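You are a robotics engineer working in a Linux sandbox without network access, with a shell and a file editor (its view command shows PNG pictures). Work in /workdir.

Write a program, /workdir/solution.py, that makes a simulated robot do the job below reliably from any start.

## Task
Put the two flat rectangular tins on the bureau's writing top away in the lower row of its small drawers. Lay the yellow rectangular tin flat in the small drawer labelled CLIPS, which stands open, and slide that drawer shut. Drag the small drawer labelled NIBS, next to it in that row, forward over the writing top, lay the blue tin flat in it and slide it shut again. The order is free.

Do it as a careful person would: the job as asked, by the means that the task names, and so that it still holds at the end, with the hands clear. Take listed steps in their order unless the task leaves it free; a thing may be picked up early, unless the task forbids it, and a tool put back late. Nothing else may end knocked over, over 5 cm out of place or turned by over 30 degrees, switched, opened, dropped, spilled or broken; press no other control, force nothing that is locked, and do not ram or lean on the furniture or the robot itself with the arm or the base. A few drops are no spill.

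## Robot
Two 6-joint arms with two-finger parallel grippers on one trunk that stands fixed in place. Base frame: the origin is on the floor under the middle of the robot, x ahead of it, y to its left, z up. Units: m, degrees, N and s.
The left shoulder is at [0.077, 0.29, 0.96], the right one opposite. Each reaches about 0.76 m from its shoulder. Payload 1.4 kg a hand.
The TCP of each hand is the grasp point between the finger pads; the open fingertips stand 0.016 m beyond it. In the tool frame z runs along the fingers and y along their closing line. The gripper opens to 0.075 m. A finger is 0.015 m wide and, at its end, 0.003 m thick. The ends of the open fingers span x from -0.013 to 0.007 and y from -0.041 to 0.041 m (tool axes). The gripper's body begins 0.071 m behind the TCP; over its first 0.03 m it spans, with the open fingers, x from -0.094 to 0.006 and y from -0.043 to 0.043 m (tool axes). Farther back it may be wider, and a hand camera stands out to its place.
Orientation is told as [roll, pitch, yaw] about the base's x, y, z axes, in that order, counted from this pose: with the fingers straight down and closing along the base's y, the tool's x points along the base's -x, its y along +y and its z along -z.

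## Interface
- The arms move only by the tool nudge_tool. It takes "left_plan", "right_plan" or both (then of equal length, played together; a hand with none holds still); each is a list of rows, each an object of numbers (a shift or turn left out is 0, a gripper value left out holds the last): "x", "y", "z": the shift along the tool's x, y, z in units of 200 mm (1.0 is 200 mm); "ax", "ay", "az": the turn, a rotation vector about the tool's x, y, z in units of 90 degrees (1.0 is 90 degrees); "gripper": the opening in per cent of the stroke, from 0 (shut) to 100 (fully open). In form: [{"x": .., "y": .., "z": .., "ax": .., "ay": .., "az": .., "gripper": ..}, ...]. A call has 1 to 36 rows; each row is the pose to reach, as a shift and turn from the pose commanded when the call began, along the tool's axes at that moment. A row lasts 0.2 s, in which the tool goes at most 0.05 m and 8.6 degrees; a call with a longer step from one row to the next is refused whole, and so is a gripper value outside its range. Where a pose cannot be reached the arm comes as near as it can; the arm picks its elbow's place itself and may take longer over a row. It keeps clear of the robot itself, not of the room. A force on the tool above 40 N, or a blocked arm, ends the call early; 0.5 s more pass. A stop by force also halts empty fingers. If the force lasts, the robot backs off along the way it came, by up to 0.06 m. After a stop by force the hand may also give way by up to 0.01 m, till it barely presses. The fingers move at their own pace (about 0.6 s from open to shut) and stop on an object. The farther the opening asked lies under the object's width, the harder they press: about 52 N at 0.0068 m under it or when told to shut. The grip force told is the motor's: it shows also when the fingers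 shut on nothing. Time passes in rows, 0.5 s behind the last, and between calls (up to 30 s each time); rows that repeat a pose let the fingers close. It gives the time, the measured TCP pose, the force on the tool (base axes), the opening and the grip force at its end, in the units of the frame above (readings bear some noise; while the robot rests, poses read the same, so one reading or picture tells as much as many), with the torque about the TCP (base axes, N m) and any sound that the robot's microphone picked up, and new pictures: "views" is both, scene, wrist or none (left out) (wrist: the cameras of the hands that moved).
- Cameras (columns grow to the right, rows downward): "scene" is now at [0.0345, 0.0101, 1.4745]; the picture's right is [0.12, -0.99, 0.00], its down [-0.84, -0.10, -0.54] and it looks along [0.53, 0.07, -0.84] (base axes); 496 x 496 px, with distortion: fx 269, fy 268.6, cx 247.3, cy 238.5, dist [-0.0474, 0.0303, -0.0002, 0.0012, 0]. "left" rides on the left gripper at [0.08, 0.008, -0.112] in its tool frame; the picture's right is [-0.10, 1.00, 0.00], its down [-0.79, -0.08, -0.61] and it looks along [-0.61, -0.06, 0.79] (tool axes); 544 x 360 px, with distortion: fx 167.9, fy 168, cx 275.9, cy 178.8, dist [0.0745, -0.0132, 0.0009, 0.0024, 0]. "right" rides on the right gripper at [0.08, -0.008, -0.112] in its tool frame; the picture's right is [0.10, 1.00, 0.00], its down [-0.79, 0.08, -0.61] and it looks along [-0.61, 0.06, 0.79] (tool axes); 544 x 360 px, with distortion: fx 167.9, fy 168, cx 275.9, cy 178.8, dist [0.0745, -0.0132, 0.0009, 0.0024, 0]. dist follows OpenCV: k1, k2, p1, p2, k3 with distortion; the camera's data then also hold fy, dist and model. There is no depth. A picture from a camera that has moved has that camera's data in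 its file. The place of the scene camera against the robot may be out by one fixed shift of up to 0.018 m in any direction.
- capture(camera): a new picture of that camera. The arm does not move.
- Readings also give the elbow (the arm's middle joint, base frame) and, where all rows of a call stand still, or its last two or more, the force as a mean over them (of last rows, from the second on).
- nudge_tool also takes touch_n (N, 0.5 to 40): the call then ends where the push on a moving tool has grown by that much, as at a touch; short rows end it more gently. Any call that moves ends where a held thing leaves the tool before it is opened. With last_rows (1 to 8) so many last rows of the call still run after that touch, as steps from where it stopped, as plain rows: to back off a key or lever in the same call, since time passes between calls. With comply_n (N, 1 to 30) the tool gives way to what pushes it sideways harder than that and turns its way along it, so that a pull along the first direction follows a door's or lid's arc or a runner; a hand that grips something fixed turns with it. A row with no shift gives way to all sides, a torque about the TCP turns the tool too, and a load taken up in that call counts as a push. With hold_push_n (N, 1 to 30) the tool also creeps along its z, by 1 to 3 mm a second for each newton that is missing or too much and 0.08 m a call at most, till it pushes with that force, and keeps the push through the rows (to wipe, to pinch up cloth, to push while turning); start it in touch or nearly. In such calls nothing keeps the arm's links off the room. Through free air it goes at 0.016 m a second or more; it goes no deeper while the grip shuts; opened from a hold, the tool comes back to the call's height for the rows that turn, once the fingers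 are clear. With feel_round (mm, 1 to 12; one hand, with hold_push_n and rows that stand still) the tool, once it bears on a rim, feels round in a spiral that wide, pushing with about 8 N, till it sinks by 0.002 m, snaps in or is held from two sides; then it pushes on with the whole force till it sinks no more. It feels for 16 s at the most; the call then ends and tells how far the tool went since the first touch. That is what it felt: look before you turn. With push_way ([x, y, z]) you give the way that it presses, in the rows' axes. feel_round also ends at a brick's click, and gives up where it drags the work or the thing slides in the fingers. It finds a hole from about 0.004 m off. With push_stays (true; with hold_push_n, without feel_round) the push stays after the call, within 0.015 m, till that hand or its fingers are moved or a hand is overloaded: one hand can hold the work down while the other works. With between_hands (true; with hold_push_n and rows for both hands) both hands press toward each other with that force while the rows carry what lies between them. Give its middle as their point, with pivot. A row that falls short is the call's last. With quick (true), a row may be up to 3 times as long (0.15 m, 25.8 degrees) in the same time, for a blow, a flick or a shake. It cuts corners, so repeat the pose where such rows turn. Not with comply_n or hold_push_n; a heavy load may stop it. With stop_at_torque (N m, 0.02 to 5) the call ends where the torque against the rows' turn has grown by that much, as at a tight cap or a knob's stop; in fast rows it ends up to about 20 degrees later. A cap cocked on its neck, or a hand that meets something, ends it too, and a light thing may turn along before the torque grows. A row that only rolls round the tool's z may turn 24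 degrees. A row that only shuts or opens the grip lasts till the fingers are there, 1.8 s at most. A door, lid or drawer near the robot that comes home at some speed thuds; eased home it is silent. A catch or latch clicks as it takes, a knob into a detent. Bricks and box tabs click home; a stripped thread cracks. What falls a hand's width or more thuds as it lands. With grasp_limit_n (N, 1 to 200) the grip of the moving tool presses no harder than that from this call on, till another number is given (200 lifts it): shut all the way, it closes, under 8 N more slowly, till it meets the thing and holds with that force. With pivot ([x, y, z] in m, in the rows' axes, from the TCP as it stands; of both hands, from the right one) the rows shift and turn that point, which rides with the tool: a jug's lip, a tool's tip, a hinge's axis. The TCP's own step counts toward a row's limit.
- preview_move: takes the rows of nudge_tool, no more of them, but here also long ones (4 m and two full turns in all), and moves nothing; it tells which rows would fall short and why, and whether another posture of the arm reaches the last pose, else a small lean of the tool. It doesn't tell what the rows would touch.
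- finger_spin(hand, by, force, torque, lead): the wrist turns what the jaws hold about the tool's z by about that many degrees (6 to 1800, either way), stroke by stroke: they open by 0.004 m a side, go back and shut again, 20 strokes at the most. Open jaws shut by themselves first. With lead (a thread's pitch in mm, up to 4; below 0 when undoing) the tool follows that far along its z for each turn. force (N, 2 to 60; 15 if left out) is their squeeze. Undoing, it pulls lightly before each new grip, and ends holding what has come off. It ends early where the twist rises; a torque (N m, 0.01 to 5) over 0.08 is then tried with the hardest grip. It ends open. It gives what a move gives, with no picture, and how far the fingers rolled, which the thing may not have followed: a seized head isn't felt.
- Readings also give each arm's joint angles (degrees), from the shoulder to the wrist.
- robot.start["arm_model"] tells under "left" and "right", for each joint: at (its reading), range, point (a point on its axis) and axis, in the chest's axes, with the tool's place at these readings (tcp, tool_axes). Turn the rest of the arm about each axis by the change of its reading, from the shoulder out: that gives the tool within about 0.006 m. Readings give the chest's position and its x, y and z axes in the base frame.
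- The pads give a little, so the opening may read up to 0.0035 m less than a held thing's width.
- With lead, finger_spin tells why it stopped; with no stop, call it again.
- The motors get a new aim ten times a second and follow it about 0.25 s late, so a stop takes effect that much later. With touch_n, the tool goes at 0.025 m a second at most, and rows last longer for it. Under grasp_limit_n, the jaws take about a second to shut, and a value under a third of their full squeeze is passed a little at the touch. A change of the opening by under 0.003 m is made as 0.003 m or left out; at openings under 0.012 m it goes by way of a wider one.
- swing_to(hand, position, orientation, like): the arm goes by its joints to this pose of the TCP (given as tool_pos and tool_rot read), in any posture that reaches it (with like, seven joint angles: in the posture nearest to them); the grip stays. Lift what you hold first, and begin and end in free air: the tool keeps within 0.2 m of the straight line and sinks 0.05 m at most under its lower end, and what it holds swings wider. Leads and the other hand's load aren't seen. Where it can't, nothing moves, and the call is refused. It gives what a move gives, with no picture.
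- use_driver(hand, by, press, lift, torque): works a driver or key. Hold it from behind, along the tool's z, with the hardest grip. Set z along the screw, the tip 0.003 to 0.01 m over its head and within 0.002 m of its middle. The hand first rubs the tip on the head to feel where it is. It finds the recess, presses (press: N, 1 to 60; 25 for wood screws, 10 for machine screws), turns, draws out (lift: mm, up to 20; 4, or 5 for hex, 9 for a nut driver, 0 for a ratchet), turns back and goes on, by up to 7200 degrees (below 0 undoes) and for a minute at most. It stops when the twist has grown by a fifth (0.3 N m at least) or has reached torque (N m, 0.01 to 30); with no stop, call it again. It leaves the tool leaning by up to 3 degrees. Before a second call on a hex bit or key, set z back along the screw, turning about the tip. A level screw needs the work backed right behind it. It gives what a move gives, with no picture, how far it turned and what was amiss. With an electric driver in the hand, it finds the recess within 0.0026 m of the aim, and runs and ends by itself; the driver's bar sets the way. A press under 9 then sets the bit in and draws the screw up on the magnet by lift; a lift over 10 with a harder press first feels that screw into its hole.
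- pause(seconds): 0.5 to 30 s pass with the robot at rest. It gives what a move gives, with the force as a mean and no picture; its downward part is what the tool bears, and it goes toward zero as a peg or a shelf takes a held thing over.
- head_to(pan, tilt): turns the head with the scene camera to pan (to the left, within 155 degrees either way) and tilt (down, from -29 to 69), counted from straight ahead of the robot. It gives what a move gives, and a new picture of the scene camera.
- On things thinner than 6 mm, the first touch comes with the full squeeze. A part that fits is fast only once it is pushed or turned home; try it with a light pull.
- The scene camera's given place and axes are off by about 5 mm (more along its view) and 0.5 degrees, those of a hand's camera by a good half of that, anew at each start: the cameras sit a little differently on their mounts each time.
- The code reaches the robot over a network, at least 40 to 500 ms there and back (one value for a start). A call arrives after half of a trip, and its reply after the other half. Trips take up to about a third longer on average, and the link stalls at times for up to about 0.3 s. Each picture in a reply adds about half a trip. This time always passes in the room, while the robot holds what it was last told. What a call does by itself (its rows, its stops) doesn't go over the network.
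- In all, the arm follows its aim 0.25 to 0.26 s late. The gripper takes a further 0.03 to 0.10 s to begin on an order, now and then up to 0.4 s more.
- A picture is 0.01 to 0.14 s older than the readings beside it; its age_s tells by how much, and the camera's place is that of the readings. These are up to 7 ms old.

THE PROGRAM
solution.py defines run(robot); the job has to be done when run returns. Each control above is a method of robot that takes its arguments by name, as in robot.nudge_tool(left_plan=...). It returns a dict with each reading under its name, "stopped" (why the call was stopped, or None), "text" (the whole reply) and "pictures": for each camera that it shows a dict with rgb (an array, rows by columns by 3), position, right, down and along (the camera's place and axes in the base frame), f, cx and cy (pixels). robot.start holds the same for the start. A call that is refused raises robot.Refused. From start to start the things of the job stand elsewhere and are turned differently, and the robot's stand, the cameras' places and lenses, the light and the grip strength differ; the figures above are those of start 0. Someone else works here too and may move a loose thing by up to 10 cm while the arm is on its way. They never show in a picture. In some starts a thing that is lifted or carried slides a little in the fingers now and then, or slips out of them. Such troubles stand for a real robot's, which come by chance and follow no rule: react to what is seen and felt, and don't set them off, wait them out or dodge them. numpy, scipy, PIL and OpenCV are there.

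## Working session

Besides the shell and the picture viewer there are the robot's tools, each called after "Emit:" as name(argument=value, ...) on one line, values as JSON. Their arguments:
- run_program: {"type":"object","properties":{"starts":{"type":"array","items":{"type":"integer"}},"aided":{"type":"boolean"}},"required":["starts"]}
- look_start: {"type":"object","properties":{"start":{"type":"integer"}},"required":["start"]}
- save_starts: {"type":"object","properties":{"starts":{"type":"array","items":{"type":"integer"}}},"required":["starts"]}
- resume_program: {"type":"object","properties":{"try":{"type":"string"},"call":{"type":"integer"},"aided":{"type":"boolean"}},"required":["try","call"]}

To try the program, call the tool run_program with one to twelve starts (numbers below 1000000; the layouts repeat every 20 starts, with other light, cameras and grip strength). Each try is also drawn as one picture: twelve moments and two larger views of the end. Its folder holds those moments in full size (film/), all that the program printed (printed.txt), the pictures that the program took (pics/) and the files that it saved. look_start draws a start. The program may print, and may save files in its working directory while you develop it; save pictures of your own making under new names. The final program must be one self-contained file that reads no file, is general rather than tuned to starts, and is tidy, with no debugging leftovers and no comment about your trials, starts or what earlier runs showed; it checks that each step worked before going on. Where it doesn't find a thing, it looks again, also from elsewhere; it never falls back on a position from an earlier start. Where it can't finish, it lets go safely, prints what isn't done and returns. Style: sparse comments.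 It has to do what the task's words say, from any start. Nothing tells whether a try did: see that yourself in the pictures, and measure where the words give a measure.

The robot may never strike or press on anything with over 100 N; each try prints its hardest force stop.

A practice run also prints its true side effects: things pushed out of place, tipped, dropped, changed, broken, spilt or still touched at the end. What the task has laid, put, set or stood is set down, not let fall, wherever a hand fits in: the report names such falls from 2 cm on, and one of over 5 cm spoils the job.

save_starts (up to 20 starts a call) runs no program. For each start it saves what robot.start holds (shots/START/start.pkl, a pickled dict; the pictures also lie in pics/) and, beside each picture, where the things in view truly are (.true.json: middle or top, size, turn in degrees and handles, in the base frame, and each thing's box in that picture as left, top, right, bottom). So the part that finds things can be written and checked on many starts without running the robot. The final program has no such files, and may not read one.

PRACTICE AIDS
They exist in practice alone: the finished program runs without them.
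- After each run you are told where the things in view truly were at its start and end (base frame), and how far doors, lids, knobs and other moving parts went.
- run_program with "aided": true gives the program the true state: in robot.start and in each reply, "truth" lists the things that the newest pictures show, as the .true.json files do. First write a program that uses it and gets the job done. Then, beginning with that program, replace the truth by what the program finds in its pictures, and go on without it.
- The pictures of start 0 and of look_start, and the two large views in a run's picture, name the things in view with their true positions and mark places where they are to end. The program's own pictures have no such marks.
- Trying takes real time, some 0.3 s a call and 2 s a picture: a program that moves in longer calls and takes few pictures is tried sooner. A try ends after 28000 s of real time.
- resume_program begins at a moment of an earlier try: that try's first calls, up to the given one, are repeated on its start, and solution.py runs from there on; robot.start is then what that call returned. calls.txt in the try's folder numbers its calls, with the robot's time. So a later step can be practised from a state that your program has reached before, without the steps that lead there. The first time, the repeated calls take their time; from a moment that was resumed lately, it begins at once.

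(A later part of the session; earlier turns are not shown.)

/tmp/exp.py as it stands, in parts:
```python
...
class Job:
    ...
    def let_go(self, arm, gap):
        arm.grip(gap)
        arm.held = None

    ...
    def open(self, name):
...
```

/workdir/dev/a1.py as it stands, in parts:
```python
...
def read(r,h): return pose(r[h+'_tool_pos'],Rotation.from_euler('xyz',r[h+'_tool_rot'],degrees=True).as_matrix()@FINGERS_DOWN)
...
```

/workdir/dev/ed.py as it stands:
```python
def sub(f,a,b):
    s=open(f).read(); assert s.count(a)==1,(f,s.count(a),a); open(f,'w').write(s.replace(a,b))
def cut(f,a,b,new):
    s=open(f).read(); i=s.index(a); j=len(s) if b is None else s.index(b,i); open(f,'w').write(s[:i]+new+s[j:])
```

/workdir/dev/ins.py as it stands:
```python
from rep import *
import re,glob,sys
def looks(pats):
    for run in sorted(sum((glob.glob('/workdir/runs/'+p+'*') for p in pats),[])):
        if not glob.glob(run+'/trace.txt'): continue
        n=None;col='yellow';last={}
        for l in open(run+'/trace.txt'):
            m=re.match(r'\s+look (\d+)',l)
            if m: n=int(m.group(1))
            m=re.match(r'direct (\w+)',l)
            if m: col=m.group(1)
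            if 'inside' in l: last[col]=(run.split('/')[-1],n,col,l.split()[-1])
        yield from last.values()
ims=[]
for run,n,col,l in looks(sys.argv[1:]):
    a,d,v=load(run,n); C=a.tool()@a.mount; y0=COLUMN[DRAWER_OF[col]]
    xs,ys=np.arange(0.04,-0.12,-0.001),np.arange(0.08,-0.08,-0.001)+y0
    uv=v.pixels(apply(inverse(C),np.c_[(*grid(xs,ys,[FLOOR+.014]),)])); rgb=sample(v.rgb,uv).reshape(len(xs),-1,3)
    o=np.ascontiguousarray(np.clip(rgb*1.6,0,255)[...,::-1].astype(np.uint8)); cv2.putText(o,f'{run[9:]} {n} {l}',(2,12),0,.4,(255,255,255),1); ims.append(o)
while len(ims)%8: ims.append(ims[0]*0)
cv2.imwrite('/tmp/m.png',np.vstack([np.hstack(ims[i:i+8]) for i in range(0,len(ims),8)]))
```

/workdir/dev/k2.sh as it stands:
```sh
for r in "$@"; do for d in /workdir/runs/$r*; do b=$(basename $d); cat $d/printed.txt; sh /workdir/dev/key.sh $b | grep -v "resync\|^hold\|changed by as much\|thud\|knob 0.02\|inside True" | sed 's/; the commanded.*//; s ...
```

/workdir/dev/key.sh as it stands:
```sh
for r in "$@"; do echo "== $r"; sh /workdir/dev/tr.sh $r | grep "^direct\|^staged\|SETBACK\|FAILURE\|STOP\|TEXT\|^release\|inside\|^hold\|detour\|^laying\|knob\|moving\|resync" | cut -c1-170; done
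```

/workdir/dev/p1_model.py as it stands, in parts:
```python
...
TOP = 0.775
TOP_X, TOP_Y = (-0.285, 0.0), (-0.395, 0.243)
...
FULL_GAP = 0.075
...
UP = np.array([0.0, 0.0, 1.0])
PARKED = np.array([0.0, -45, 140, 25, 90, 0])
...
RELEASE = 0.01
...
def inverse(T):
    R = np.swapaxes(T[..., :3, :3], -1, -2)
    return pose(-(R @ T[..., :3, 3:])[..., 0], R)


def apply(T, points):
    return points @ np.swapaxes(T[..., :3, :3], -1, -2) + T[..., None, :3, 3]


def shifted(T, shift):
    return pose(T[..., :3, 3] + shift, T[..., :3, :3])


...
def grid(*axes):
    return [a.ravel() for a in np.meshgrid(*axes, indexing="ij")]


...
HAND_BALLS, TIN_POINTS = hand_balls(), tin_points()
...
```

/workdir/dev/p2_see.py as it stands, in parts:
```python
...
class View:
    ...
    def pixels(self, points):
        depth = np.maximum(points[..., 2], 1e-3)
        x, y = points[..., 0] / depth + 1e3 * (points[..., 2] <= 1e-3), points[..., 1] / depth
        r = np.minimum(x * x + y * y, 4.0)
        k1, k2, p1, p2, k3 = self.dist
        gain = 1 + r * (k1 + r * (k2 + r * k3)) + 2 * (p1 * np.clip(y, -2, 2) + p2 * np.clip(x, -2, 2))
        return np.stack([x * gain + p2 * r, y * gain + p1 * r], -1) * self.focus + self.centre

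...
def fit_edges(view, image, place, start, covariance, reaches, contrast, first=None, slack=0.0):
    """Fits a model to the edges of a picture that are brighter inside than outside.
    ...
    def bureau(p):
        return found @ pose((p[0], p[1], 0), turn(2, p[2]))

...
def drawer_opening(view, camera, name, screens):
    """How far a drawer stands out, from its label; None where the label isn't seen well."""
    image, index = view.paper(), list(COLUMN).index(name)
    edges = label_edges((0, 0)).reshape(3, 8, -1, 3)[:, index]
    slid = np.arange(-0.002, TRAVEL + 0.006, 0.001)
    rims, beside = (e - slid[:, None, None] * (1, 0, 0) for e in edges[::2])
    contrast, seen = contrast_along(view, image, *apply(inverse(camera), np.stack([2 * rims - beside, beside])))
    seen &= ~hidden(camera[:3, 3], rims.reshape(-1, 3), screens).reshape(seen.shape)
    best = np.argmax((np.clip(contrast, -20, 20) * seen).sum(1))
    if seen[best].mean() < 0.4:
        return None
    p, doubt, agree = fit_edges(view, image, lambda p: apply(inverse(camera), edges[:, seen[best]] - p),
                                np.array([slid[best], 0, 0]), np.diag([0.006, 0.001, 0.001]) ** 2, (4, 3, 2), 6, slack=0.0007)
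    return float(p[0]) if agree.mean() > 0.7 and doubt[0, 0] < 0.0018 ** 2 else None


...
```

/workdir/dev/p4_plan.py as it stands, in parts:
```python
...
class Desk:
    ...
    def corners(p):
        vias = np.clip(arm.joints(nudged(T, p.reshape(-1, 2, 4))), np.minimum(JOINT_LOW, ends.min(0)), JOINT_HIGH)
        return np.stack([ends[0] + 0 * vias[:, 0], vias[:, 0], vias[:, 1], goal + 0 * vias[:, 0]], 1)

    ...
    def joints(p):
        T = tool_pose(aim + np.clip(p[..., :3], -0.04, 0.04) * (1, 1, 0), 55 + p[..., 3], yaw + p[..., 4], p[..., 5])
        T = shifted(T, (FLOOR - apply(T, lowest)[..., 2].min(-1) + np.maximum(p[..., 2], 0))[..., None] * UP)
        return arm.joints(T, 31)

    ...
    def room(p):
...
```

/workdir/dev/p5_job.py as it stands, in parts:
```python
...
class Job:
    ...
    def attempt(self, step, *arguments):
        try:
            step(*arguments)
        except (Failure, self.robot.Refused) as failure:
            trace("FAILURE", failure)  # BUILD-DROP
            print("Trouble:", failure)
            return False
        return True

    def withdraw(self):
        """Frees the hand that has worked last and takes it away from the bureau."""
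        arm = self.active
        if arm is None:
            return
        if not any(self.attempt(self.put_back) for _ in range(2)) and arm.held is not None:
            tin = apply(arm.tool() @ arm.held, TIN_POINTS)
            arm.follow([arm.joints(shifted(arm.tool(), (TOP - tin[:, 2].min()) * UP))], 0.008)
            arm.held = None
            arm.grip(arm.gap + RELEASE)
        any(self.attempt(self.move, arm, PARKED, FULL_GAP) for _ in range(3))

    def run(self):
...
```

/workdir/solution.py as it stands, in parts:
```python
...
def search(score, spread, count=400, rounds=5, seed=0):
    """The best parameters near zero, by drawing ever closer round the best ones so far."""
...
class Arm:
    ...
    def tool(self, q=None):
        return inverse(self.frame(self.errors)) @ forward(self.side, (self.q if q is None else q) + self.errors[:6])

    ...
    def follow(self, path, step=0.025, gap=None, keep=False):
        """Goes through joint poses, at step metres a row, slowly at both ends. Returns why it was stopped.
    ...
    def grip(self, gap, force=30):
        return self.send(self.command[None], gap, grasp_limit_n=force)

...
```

```bash
cd /workdir; sh dev/k2.sh 023; cat runs/023_*/printed.txt | head; cd dev; python3 ins.py 023
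```

```text
== 023_start59|direct yellow inf None None False|staged inf None None False|direct yellow inf None None True|staged 15.9 right 1, 35.0, -0.005 [-170., -35.], -15|direct yellow 15.9 right 2, 10.0, 0.013 False|laying [-37.9 152. 837. ] 18.0|release [0.8 2.5 6.3] [-45.5 155.9 825.2]| inside False|direct blue 1.1 right 0, 40.0, 0.013 True|staged 1.1 right 2, 5.0, 0.002999999999999999 [-200., -85.], 15|direct blue 1.1 right 0, 40.0, 0.013 False|laying [-36.3 -3.4 813. ] 1.4|release [-0.7 1.9 2.9] [-43.3 -1.5 805.3]|
== 023_start63|direct yellow 20.1 left 0, 10.0, 0.013 False|SETBACK the tin lies elsewhere now|direct yellow inf None None False|staged 22.9 left 0, 50.0, -0.015 [-230., 165.], 0|direct yellow 22.9 left 0, 20.0, 0.013 False| STOP row 7 left hand: the held thing left the tool|SETBACK the tin slipped out of the fingers|direct yellow 22.9 left 0, 20.0, 0.013 False|laying [-41.1 167.7 846.4] 26.9|release [1.1 -0.6 -3.7] [-46.4 166.9 824.2]|direct blue 12.5 right 0, 30.0, 0.013 True|staged 12.5 left 0, 20.0, -0.007 [-230., 115.], 15| STOP row 8 left hand: the held thing left the tool|SETBACK the tin slipped out of the fingers|direct blue 12.5 right 0, 30.0, 0.013 True|staged 12.5 left 0, 20.0, -0.007 [-230., 115.], 15|direct blue 12.5 right 0, 30.0, 0.013 False|laying [-43.7 -14.8 840.7] 25.3| STOP row 6 right hand: the held thing left the tool|SETBACK the tin slipped out of the fingers|direct blue 13.8 right 0, 35.0, 0.013 False|laying [-39.6 -19. 841. ] 26.4|release [-1.2 0.4 -1. ] [-48.5 -18.6 826.5]| inside False|
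== 023_start64|direct yellow 37.7 left 0, 40.0, 0.002999999999999999 False|staged 27.5 left 0, 35.0, -0.007 [-230., 140.], -15|direct yellow 27.5 left 0, 20.0, 0.013 False|staged 25.5 left 0, 15.0, -0.007 [-230., 190.], 0|laying [-42.6 167. 842.9] 23.6|release [-0. 0.3 0.6] [-48.5 167. 825.2]|direct blue 32.5 right 1, 25.0, 0.005 True|staged 29.8 left 1, 50.0, -0.015 [-230., 115.], -120|direct blue 29.8 right 2, 35.0, 0.013 False|staged 29.8 right 2, 25.0, -0.007 [-230., 115.], -135|direct blue 29.8 right 2, 35.0, 0.013 False|staged 22.3 right 2, 25.0, -0.007 [-245., -35.], -90|direct blue 22.3 right 2, 10.0, 0.013 False|laying [-41.2 -16.9 843.4] 23.1|release [-1.6 -0.1 -1.5] [-47.5 -16.4 822.6]| inside False|
== 023_start67|direct yellow 1.1 right 2, 40.0, 0.013 False|SETBACK the tin is not seen where it lay|direct yellow 1.1 right 2, 40.0, 0.013 False|laying [-44. 160.5 834.6] 7.5|release [-0.4 -0.1 0.5] [-49.2 160.3 809. ]|direct blue 1.1 right 0, 40.0, 0.013 True|staged 1.1 right 0, 5.0, -0.007 [-215., 90.], 75|direct blue 1.1 right 0, 40.0, 0.013 False|laying [-37.4 3.9 814.2] 1.1| STOP row 7 right hand: the held thing left the tool|SETBACK the tin slipped out of the fingers|direct blue 1.1 right 2, 40.0, 0.013 False|laying [-37.4 0.7 814.4] 1.1|release [-1. 0.2 0.3] [-46.4 1. 802.4]|
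== 023_start68|direct yellow 22.2 right 0, 30.0, 0.013 False|laying [-45.9 155.3 837.2] 21.1|release [0.7 -0.3 -0.2] [-52.2 156.7 821.9]|direct blue 1.1 right 2, 40.0, 0.013 True|staged 1.1 right 2, 25.0, 0.002999999999999999 [-245., 115.], -90|direct blue 1.1 right 2, 40.0, 0.013 False|laying [-36.6 5.2 812.3] 1.4|release [-0.4 -0.8 1.5] [-45.6 4.4 803.9]|
== 023_start76|direct yellow 22.5 left 0, 20.0, 0.013 False|laying [-39.6 164.9 841.4] 22.7|release [-0.5 -0.4 -1. ] [-47. 164.3 822.7]| still moving|direct blue 16.0 right 0, 40.0, 0.013 True|staged 16.0 left 0, 30.0, -0.007 [-215., 115.], -15|direct blue 16.0 right 0, 40.0, 0.013 False|laying [-39.8 -14.1 840.8] 27.0|release [-0.9 0.1 0.6] [-47.4 -13.8 828.6]| inside False|
== 023_start77|direct yellow 24.3 left 0, 30.0, 0.013 False|laying [-44.1 164.4 840. ] 24.7|release [-0.4 0.1 -0.9] [-50.3 164.3 824.8]|direct blue 16.7 right 0, 20.0, 0.013 True|staged 17.4 left 0, 30.0, -0.007 [-230., 115.], 30|direct blue 17.4 right 0, 30.0, 0.013 False|laying [-40.4 -14.2 841.7] 24.3|release [-0.2 0.7 0.3] [-45.5 -13.4 825.6]| inside False|
== 023_start78|direct yellow 28.0 left 3, 20.0, 0.005 False|staged 16.8 left 3, 20.0, -0.005 [-230., 165.], 75|direct yellow 16.8 left 2, 20.0, 0.013 False|laying [-40.3 168.8 840.8] 23.0|release [-0.9 -1. 1. ] [-47.3 167.8 825.1]|direct blue 32.1 right 1, 20.0, 0.005 True|staged 31.0 left 0, 35.0, -0.007 [-230., 115.], 15|direct blue 31.0 right 0, 35.0, 0.013 False|staged 31.0 left 0, 15.0, -0.007 [-230., 115.], 15|direct blue 29.8 right 0, 30.0, 0.013 False|staged 23.9 right 0, 25.0, -0.007 [-230., -60.], 0|laying [-41.6 -17.1 839.3] 24.7|release [-0.5 1.5 0.4] [-46.9 -15.5 826.2]| inside False|
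== 023_start79|direct yellow inf None None False|staged inf None None False|direct yellow inf None None True|staged 15.8 right 1, 35.0, -0.005 [-170., -35.], -15|direct yellow 15.8 right 2, 10.0, 0.013 False|laying [-34.2 146.6 836.9] 18.0|release [0.9 1.6 4.8] [-40.7 149.2 823.8]| inside False|direct blue 1.1 right 0, 40.0, 0.013 False|laying [-35.9 -4.6 812.2] 1.6|release [0.2 -0.4 0.6] [-42.1 -5. 803.2]|
== 023_start88|direct yellow 22.4 right 0, 30.0, 0.013 False|laying [-45.7 159.4 836.9] 23.5|release [2.1 -0.5 -0.7] [-51.2 159.9 823.8]|direct blue 1.1 right 2, 40.0, 0.013 True|staged 1.1 right 2, 25.0, 0.002999999999999999 [-245., 115.], -90|direct blue 1.1 right 2, 40.0, 0.013 False|laying [-31. 5.3 815.4] 2.9|release [0.5 1.1 0.9] [-38.2 6.4 804.8]|
```

View /tmp/m.png

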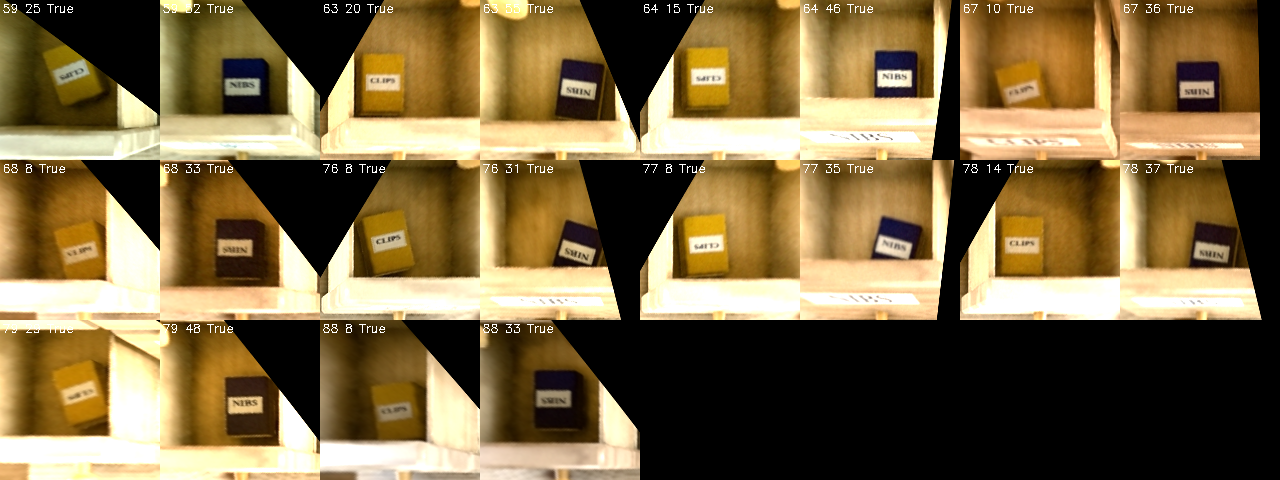

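```bash
cd /workdir/dev && cat build.py && python3 build.py final && python3 - <<'E'
import ast,re,collections
src=open('/workdir/solution.py').read()
t=ast.parse(src)
names=collections.Counter()
for n in ast.walk(t):
    if isinstance(n,ast.Name) and isinstance(n.ctx,ast.Load): names[n.id]+=1
    if isinstance(n,ast.Attribute) and isinstance(n.ctx,ast.Load): names[n.attr]+=1
for n in ast.walk(t):
    if isinstance(n,(ast.FunctionDef,ast.ClassDef)) and not names[n.name] and not n.name.startswith('__'): print('unused def',n.name)
    if isinstance(n,ast.Attribute) and isinstance(n.ctx,ast.Store) and not names[n.attr]: print('unused attr',n.attr)
for n in t.body:
    if isinstance(n,ast.Assign):
        for x in ast.walk(n):
            if isinstance(x,ast.Name) and isinstance(x.ctx,ast.Store) and not names[x.id]: print('unused const',x.id)
for f in ast.walk(t):
    if isinstance(f,ast.FunctionDef):
        loads={x.id for x in ast.walk(f) if isinstance(x,ast.Name) and isinstance(x.ctx,ast.Load)}
        for x in ast.walk(f):
            if isinstance(x,ast.Name) and isinstance(x.ctx,ast.Store) and x.id not in loads and x.id!='_': print('unused local',f.name,x.id)
        for a in f.args.args:
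            if a.arg not in loads and a.arg!='self': print('unused arg',f.name,a.arg)
L=src.splitlines()
print(len(L),'lines; long:',[(i+1,len(l)) for i,l in enumerate(L) if len(l)>120])
print([ (i+1,l) for i,l in enumerate(L) if re.search(r'trace|BUILD|open\(|pickle|truth|print\(',l)])
print([ (i+1,l.strip()) for i,l in enumerate(L) if '#' in l])
E
sed -n 1,60p /workdir/solution.py
```

```text
import sys,re
final='final' in sys.argv
out=[]
for f in ('p1_model','p2_see','p3_arm','p4_plan','p5_job'):
    for l in open(f'/workdir/dev/{f}.py'):
        if 'BUILD-DROP' in l:
            if final or l.startswith('from p'): continue
            if l.startswith('from tracing'):
                l=open('/workdir/dev/tracing.py').read().replace('ON=[False]','ON=[True]').replace('    import p1_model as m\n','')+'\n'
        out.append(l)
s=''.join(out)
s=re.sub(r'\n{4,}','\n\n\n',s)
open('/workdir/solution.py','w').write(s)
compile(s,'s','exec'); print(len(s.split('\n')),'lines')
1508 lines
1507 lines; long: [(187, 124), (340, 121), (554, 126), (972, 139), (993, 125), (1216, 121), (1427, 121)]
[(1427, '                        print("The %s tin was let go inside the %s drawer, but is not seen lying flat." % (colour, name))'), (1473, '            print("Trouble:", failure)'), (1501, '                print("Not done: the %s tin is not seen lying in the %s drawer." % (colour, name))'), (1503, '                print("Not done: the %s drawer is not shut." % name)')]
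[(50, '# ---------------------------------------------------------------- geometry'), (125, "# ---------------------------------------------------------------- the arm's model"), (238, '# The upper drawers, the other lower ones, the cupboard with its knobs, and the sideboard beside the bureau.'), (249, '# ---------------------------------------------------------------- pictures'), (350, "# ---------------------------------------------------------------- the bureau's labels"), (400, '# ---------------------------------------------------------------- the hand in its own picture'), (442, '# ---------------------------------------------------------------- the tins'), (583, '# ---------------------------------------------------------------- the arms'), (752, '# ---------------------------------------------------------------- planning'), (844, '# A tin is carried over the writing top, away from its edges.'), (1025, '# ---------------------------------------------------------------- the job'), (1040, '# ------------------------------------------------------------ moving and looking'), (1179, '# ------------------------------------------------------------ choosing grasps'), (1217, '# Where the way has to be cleared, any place is better than none.'), (1224, '# A place should do also if the tin ends up a little off.'), (1260, '# ------------------------------------------------------------ tins'), (1293, '# A tin that has been found again where it was missed before is just hard to see from here.'), (1352, '# ------------------------------------------------------------ drawers'), (1412, '# ------------------------------------------------------------ the whole'), (1451, '# The open drawer may keep the hand from the tin.'), (1491, '# What fails at first may work once the other tin is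 out of the way.')]
"""Puts the yellow tin away in the CLIPS drawer and the blue tin in the NIBS drawer of the bureau.

The bureau's frame has its origin on the floor under the middle of the shut NIBS front,
x into the bureau, y to the left, z up. Lengths are in metres, angles in degrees.
"""
from contextlib import suppress

import cv2
import numpy as np
from scipy.spatial.transform import Rotation

TOP = 0.775
TOP_X, TOP_Y = (-0.285, 0.0), (-0.395, 0.243)
DRAWER_OF = {"yellow": "CLIPS", "blue": "NIBS"}
COLUMN = {"CLIPS": 0.15, "NIBS": 0.0}
TRAVEL = 0.112
FLOOR = 0.794
RIM = 0.8645
KNOB_Z = 0.806
LABEL_HALF = (0.0465, 0.0099)
LABEL_Z = (0.8397, 0.9247)
TIN_HALF = np.array([0.030, 0.022, 0.007])

FULL_GAP = 0.075
FINGERS_DOWN = np.diag([-1.0, 1.0, -1.0])
UPPER_ARM, FOREARM, WRIST, ELBOW_STRAIGHT = 0.264, 0.2522, 0.074, 13.76
WRIST_IN_TOOL = np.array([-0.044, 0.0, -0.1663])
JOINT_LOW = np.array([-140.0, -80.0, 27.0, -84.0, 10.0, -113.0])
JOINT_HIGH = np.array([140.0, 110.0, 168.0, 84.0, 170.0, 113.0])
SAG = np.array([0, -0.05, -0.15, 0, 0, 0])
PLAY = np.array([0.25, 0.15, 0.15, 0.45, 0.45, 0.35, 0, 0, 0, 0])
UP = np.array([0.0, 0.0, 1.0])
PARKED = np.array([0.0, -45, 140, 25, 90, 0])

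FAR_END = (0.013, 0.005)
MOST_SINK = 0.038
HOVER = 0.04
RELEASE = 0.01
KNOB_GAP = 0.042


class Failure(Exception):
    """A step could not be done."""


class Setback(Failure):
    """A step went wrong in a way that a fresh look and another try may mend."""


# ---------------------------------------------------------------- geometry

def turn(axis, angle):
    a = np.radians(np.asarray(angle, float))
    i, j = [(1, 2), (2, 0), (0, 1)][axis]
    R = np.zeros(a.shape + (3, 3))
    R[..., axis, axis] = 1
    R[..., i, i] = R[..., j, j] = np.cos(a)
    R[..., j, i] = np.sin(a)
    R[..., i, j] = -np.sin(a)
    return R
```

```bash
cd /workdir/dev && for n in 187 340 554 972 993 1216; do sed -n ${n}p ../solution.py; done; ls ../runs/023_start76/ ../runs/023_start76/pics | head -30; cat ../runs/023_start76/pics/*010*.json | head -50; cat ins.py
```

```text
    balls = [(x, y, z, 0) for x, y, z in zip(*grid(np.linspace(0.006, -0.094, 6), np.linspace(-0.043, 0.043, 5), [-0.064]))]
        J = np.stack([((view.pixels(place(p + d)[0]) - uv) * normal / unit).sum(1) / d.sum() for d in np.diag(steps)], 1)
                                np.array([slid[best], 0, 0]), np.diag([0.006, 0.001, 0.001]) ** 2, (4, 3, 2), 6, slack=0.0007)
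        return 3 * np.minimum(room - np.linspace(0.004, 0, 12), 0.008).min(1) + room.mean(1) - 0.0001 * ((p / (spread + 1e-9)) ** 2).sum(1)
    """The best parameters of hold (on_knob or on_front) for a drawer's travel out from inmost, their clearance and worth."""
        places = places[free & (corners[..., 0].min(1) > TOP_X[0] + 0.012) & (corners[..., 1].max(1) < TOP_Y[1] - 0.025)]
../runs/023_start76/:
calls.txt
film
film.png
look01.pkl
look02.pkl
look03.pkl
look04.pkl
look05.pkl
look06.pkl
look07.pkl
look08.pkl
look09.pkl
look10.pkl
look11.pkl
look12.pkl
look13.pkl
look14.pkl
look15.pkl
look16.pkl
look17.pkl
look18.pkl
look19.pkl
look20.pkl
look21.pkl
look22.pkl
look23.pkl
look24.pkl
look25.pkl
look26.pkl
{"position": [0.4211, 0.0522, 0.9147], "right": [0.1151, 0.9926, 0.0396], "down": [0.5138, -0.0936, 0.8527], "along": [0.8501, -0.0778, -0.5208], "f": 167.9, "cx": 275.9, "cy": 178.8, "fy": 168.0, "dist": [0.0745, -0.0132, 0.0009, 0.0024, 0], "model": "radial", "age_s": 0.02}from rep import *
import re,glob,sys
def looks(pats):
    for run in sorted(sum((glob.glob('/workdir/runs/'+p+'*') for p in pats),[])):
        if not glob.glob(run+'/trace.txt'): continue
        n=None;col='yellow';last={}
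        for l in open(run+'/trace.txt'):
            m=re.match(r'\s+look (\d+)',l)
            if m: n=int(m.group(1))
            m=re.match(r'direct (\w+)',l)
            if m: col=m.group(1)
            if 'inside' in l: last[col]=(run.split('/')[-1],n,col,l.split()[-1])
        yield from last.values()
ims=[]
for run,n,col,l in looks(sys.argv[1:]):
    a,d,v=load(run,n); C=a.tool()@a.mount; y0=COLUMN[DRAWER_OF[col]]
    xs,ys=np.arange(0.04,-0.12,-0.001),np.arange(0.08,-0.08,-0.001)+y0
    uv=v.pixels(apply(inverse(C),np.c_[(*grid(xs,ys,[FLOOR+.014]),)])); rgb=sample(v.rgb,uv).reshape(len(xs),-1,3)
    o=np.ascontiguousarray(np.clip(rgb*1.6,0,255)[...,::-1].astype(np.uint8)); cv2.putText(o,f'{run[9:]} {n} {l}',(2,12),0,.4,(255,255,255),1); ims.append(o)
while len(ims)%8: ims.append(ims[0]*0)
cv2.imwrite('/tmp/m.png',np.vstack([np.hstack(ims[i:i+8]) for i in range(0,len(ims),8)]))
```

```bash
cd /workdir/dev && python3 - <<'E'
from ed import *
sub('p1_model.py','''    balls = [(x, y, z, 0) for x, y, z in zip(*grid(np.linspace(0.006, -0.094, 6), np.linspace(-0.043, 0.043, 5), [-0.064]))]
''','''    balls = [(x, y, -0.064, 0) for x, y in zip(*grid(np.linspace(0.006, -0.094, 6), np.linspace(-0.043, 0.043, 5)))]
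''')
sub('p2_see.py','''        J = np.stack([((view.pixels(place(p + d)[0]) - uv) * normal / unit).sum(1) / d.sum() for d in np.diag(steps)], 1)
''','''        J = np.stack([((view.pixels(place(p + d)[0]) - uv) * normal / unit).sum(1) for d in np.diag(steps)], 1) / steps
''')
sub('p2_see.py','''    p, doubt, agree = fit_edges(view, image, lambda p: apply(inverse(camera), edges[:, seen[best]] - p),
                                np.array([slid[best], 0, 0]), np.diag([0.006, 0.001, 0.001]) ** 2, (4, 3, 2), 6, slack=0.0007)
''','''    start, covariance = np.array([slid[best], 0, 0]), np.diag([0.006, 0.001, 0.001]) ** 2
    p, doubt, agree = fit_edges(view, image, lambda p: apply(inverse(camera), edges[:, seen[best]] - p),
                                start, covariance, (4, 3, 2), 6, slack=0.0007)
''')
sub('p4_plan.py','''        return 3 * np.minimum(room - np.linspace(0.004, 0, 12), 0.008).min(1) + room.mean(1) - 0.0001 * ((p / (spread + 1e-9)) ** 2).sum(1)
''','''        tightest = np.minimum(room - np.linspace(0.004, 0, 12), 0.008).min(1)
        return 3 * tightest + room.mean(1) - 0.0001 * ((p / (spread + 1e-9)) ** 2).sum(1)
''')
sub('p4_plan.py','''    """The best parameters of hold (on_knob or on_front) for a drawer's travel out from inmost, their clearance and worth."""
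''','''    """The best parameters of hold (on_knob or on_front) for a drawer's travel, with their clearance and worth."""
''')
sub('p5_job.py','''        places = places[free & (corners[..., 0].min(1) > TOP_X[0] + 0.012) & (corners[..., 1].max(1) < TOP_Y[1] - 0.025)]
''','''        free &= (corners[..., 0].min(1) > TOP_X[0] + 0.012) & (corners[..., 1].max(1) < TOP_Y[1] - 0.025)
        places = places[free]
''')
sub('p5_job.py','''print("The %s tin was let go inside the %s drawer, but is not seen lying flat." % (colour, name))''','''print("The %s tin was let go in the %s drawer, but is not seen lying flat." % (colour, name))''')
sub('p5_job.py','''        except (Failure, self.robot.Refused) as failure:''','''        except (Failure, ValueError, self.robot.Refused) as failure:''')
sub('p5_job.py','''    def withdraw(self):
        """Frees the hand that has worked last and takes it away from the bureau."""
        arm = self.active
        if arm is None:
            return
        if not any(self.attempt(self.put_back) for _ in range(2)) and arm.held is not None:
            tin = apply(arm.tool() @ arm.held, TIN_POINTS)
            arm.follow([arm.joints(shifted(arm.tool(), (TOP - tin[:, 2].min()) * UP))], 0.008)
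            arm.held = None
            arm.grip(arm.gap + RELEASE)
        any(self.attempt(self.move, arm, PARKED, FULL_GAP) for _ in range(3))
''','''    def let_go(self, arm):
        """Lowers a carried tin onto whatever is under it and opens the fingers there."""
        tin = apply(arm.tool() @ arm.held, TIN_POINTS)
        arm.follow([arm.joints(shifted(arm.tool(), (TOP - tin[:, 2].min()) * UP))], 0.008)
        arm.held = None
        arm.grip(arm.gap + RELEASE)

    def withdraw(self):
        """Frees the hand that has worked last and takes it away from the bureau."""
        arm = self.active
        if arm is None:
            return
        if not any(self.attempt(self.put_back) for _ in range(2)) and arm.held is not None:
            self.attempt(self.let_go, arm)
        any(self.attempt(self.move, arm, PARKED, FULL_GAP) for _ in range(3))
''')
E
python3 build.py final; awk 'length>120{print FILENAME": "FNR": "length}' ../solution.py; ls ../runs/023_start76/pics | head -8; head -12 ../runs/023_start76/calls.txt; tail -3 ../runs/023_start76/calls.txt; cat ../runs/023_start76/printed.txt; md5sum ../solution.py
```

```text
1515 lines
000_left.json
000_left.png
000_right.json
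000_right.png
000_scene.json
000_scene.png
004_scene.json
004_scene.png
1 3.6 s nudge_tool
2 7.4 s nudge_tool
3 8.5 s head_to
4 14.1 s nudge_tool
5 14.1 s capture
6 19.1 s nudge_tool
7 19.2 s capture
8 21.8 s nudge_tool
9 23.1 s nudge_tool
10 23.2 s capture
11 25.5 s nudge_tool
12 26.9 s nudge_tool
122 275.1 s nudge_tool
123 275.2 s capture
124 280.5 s nudge_tool
933baf4d532ed9b90e3cf2f2d0330a29  ../solution.py
```

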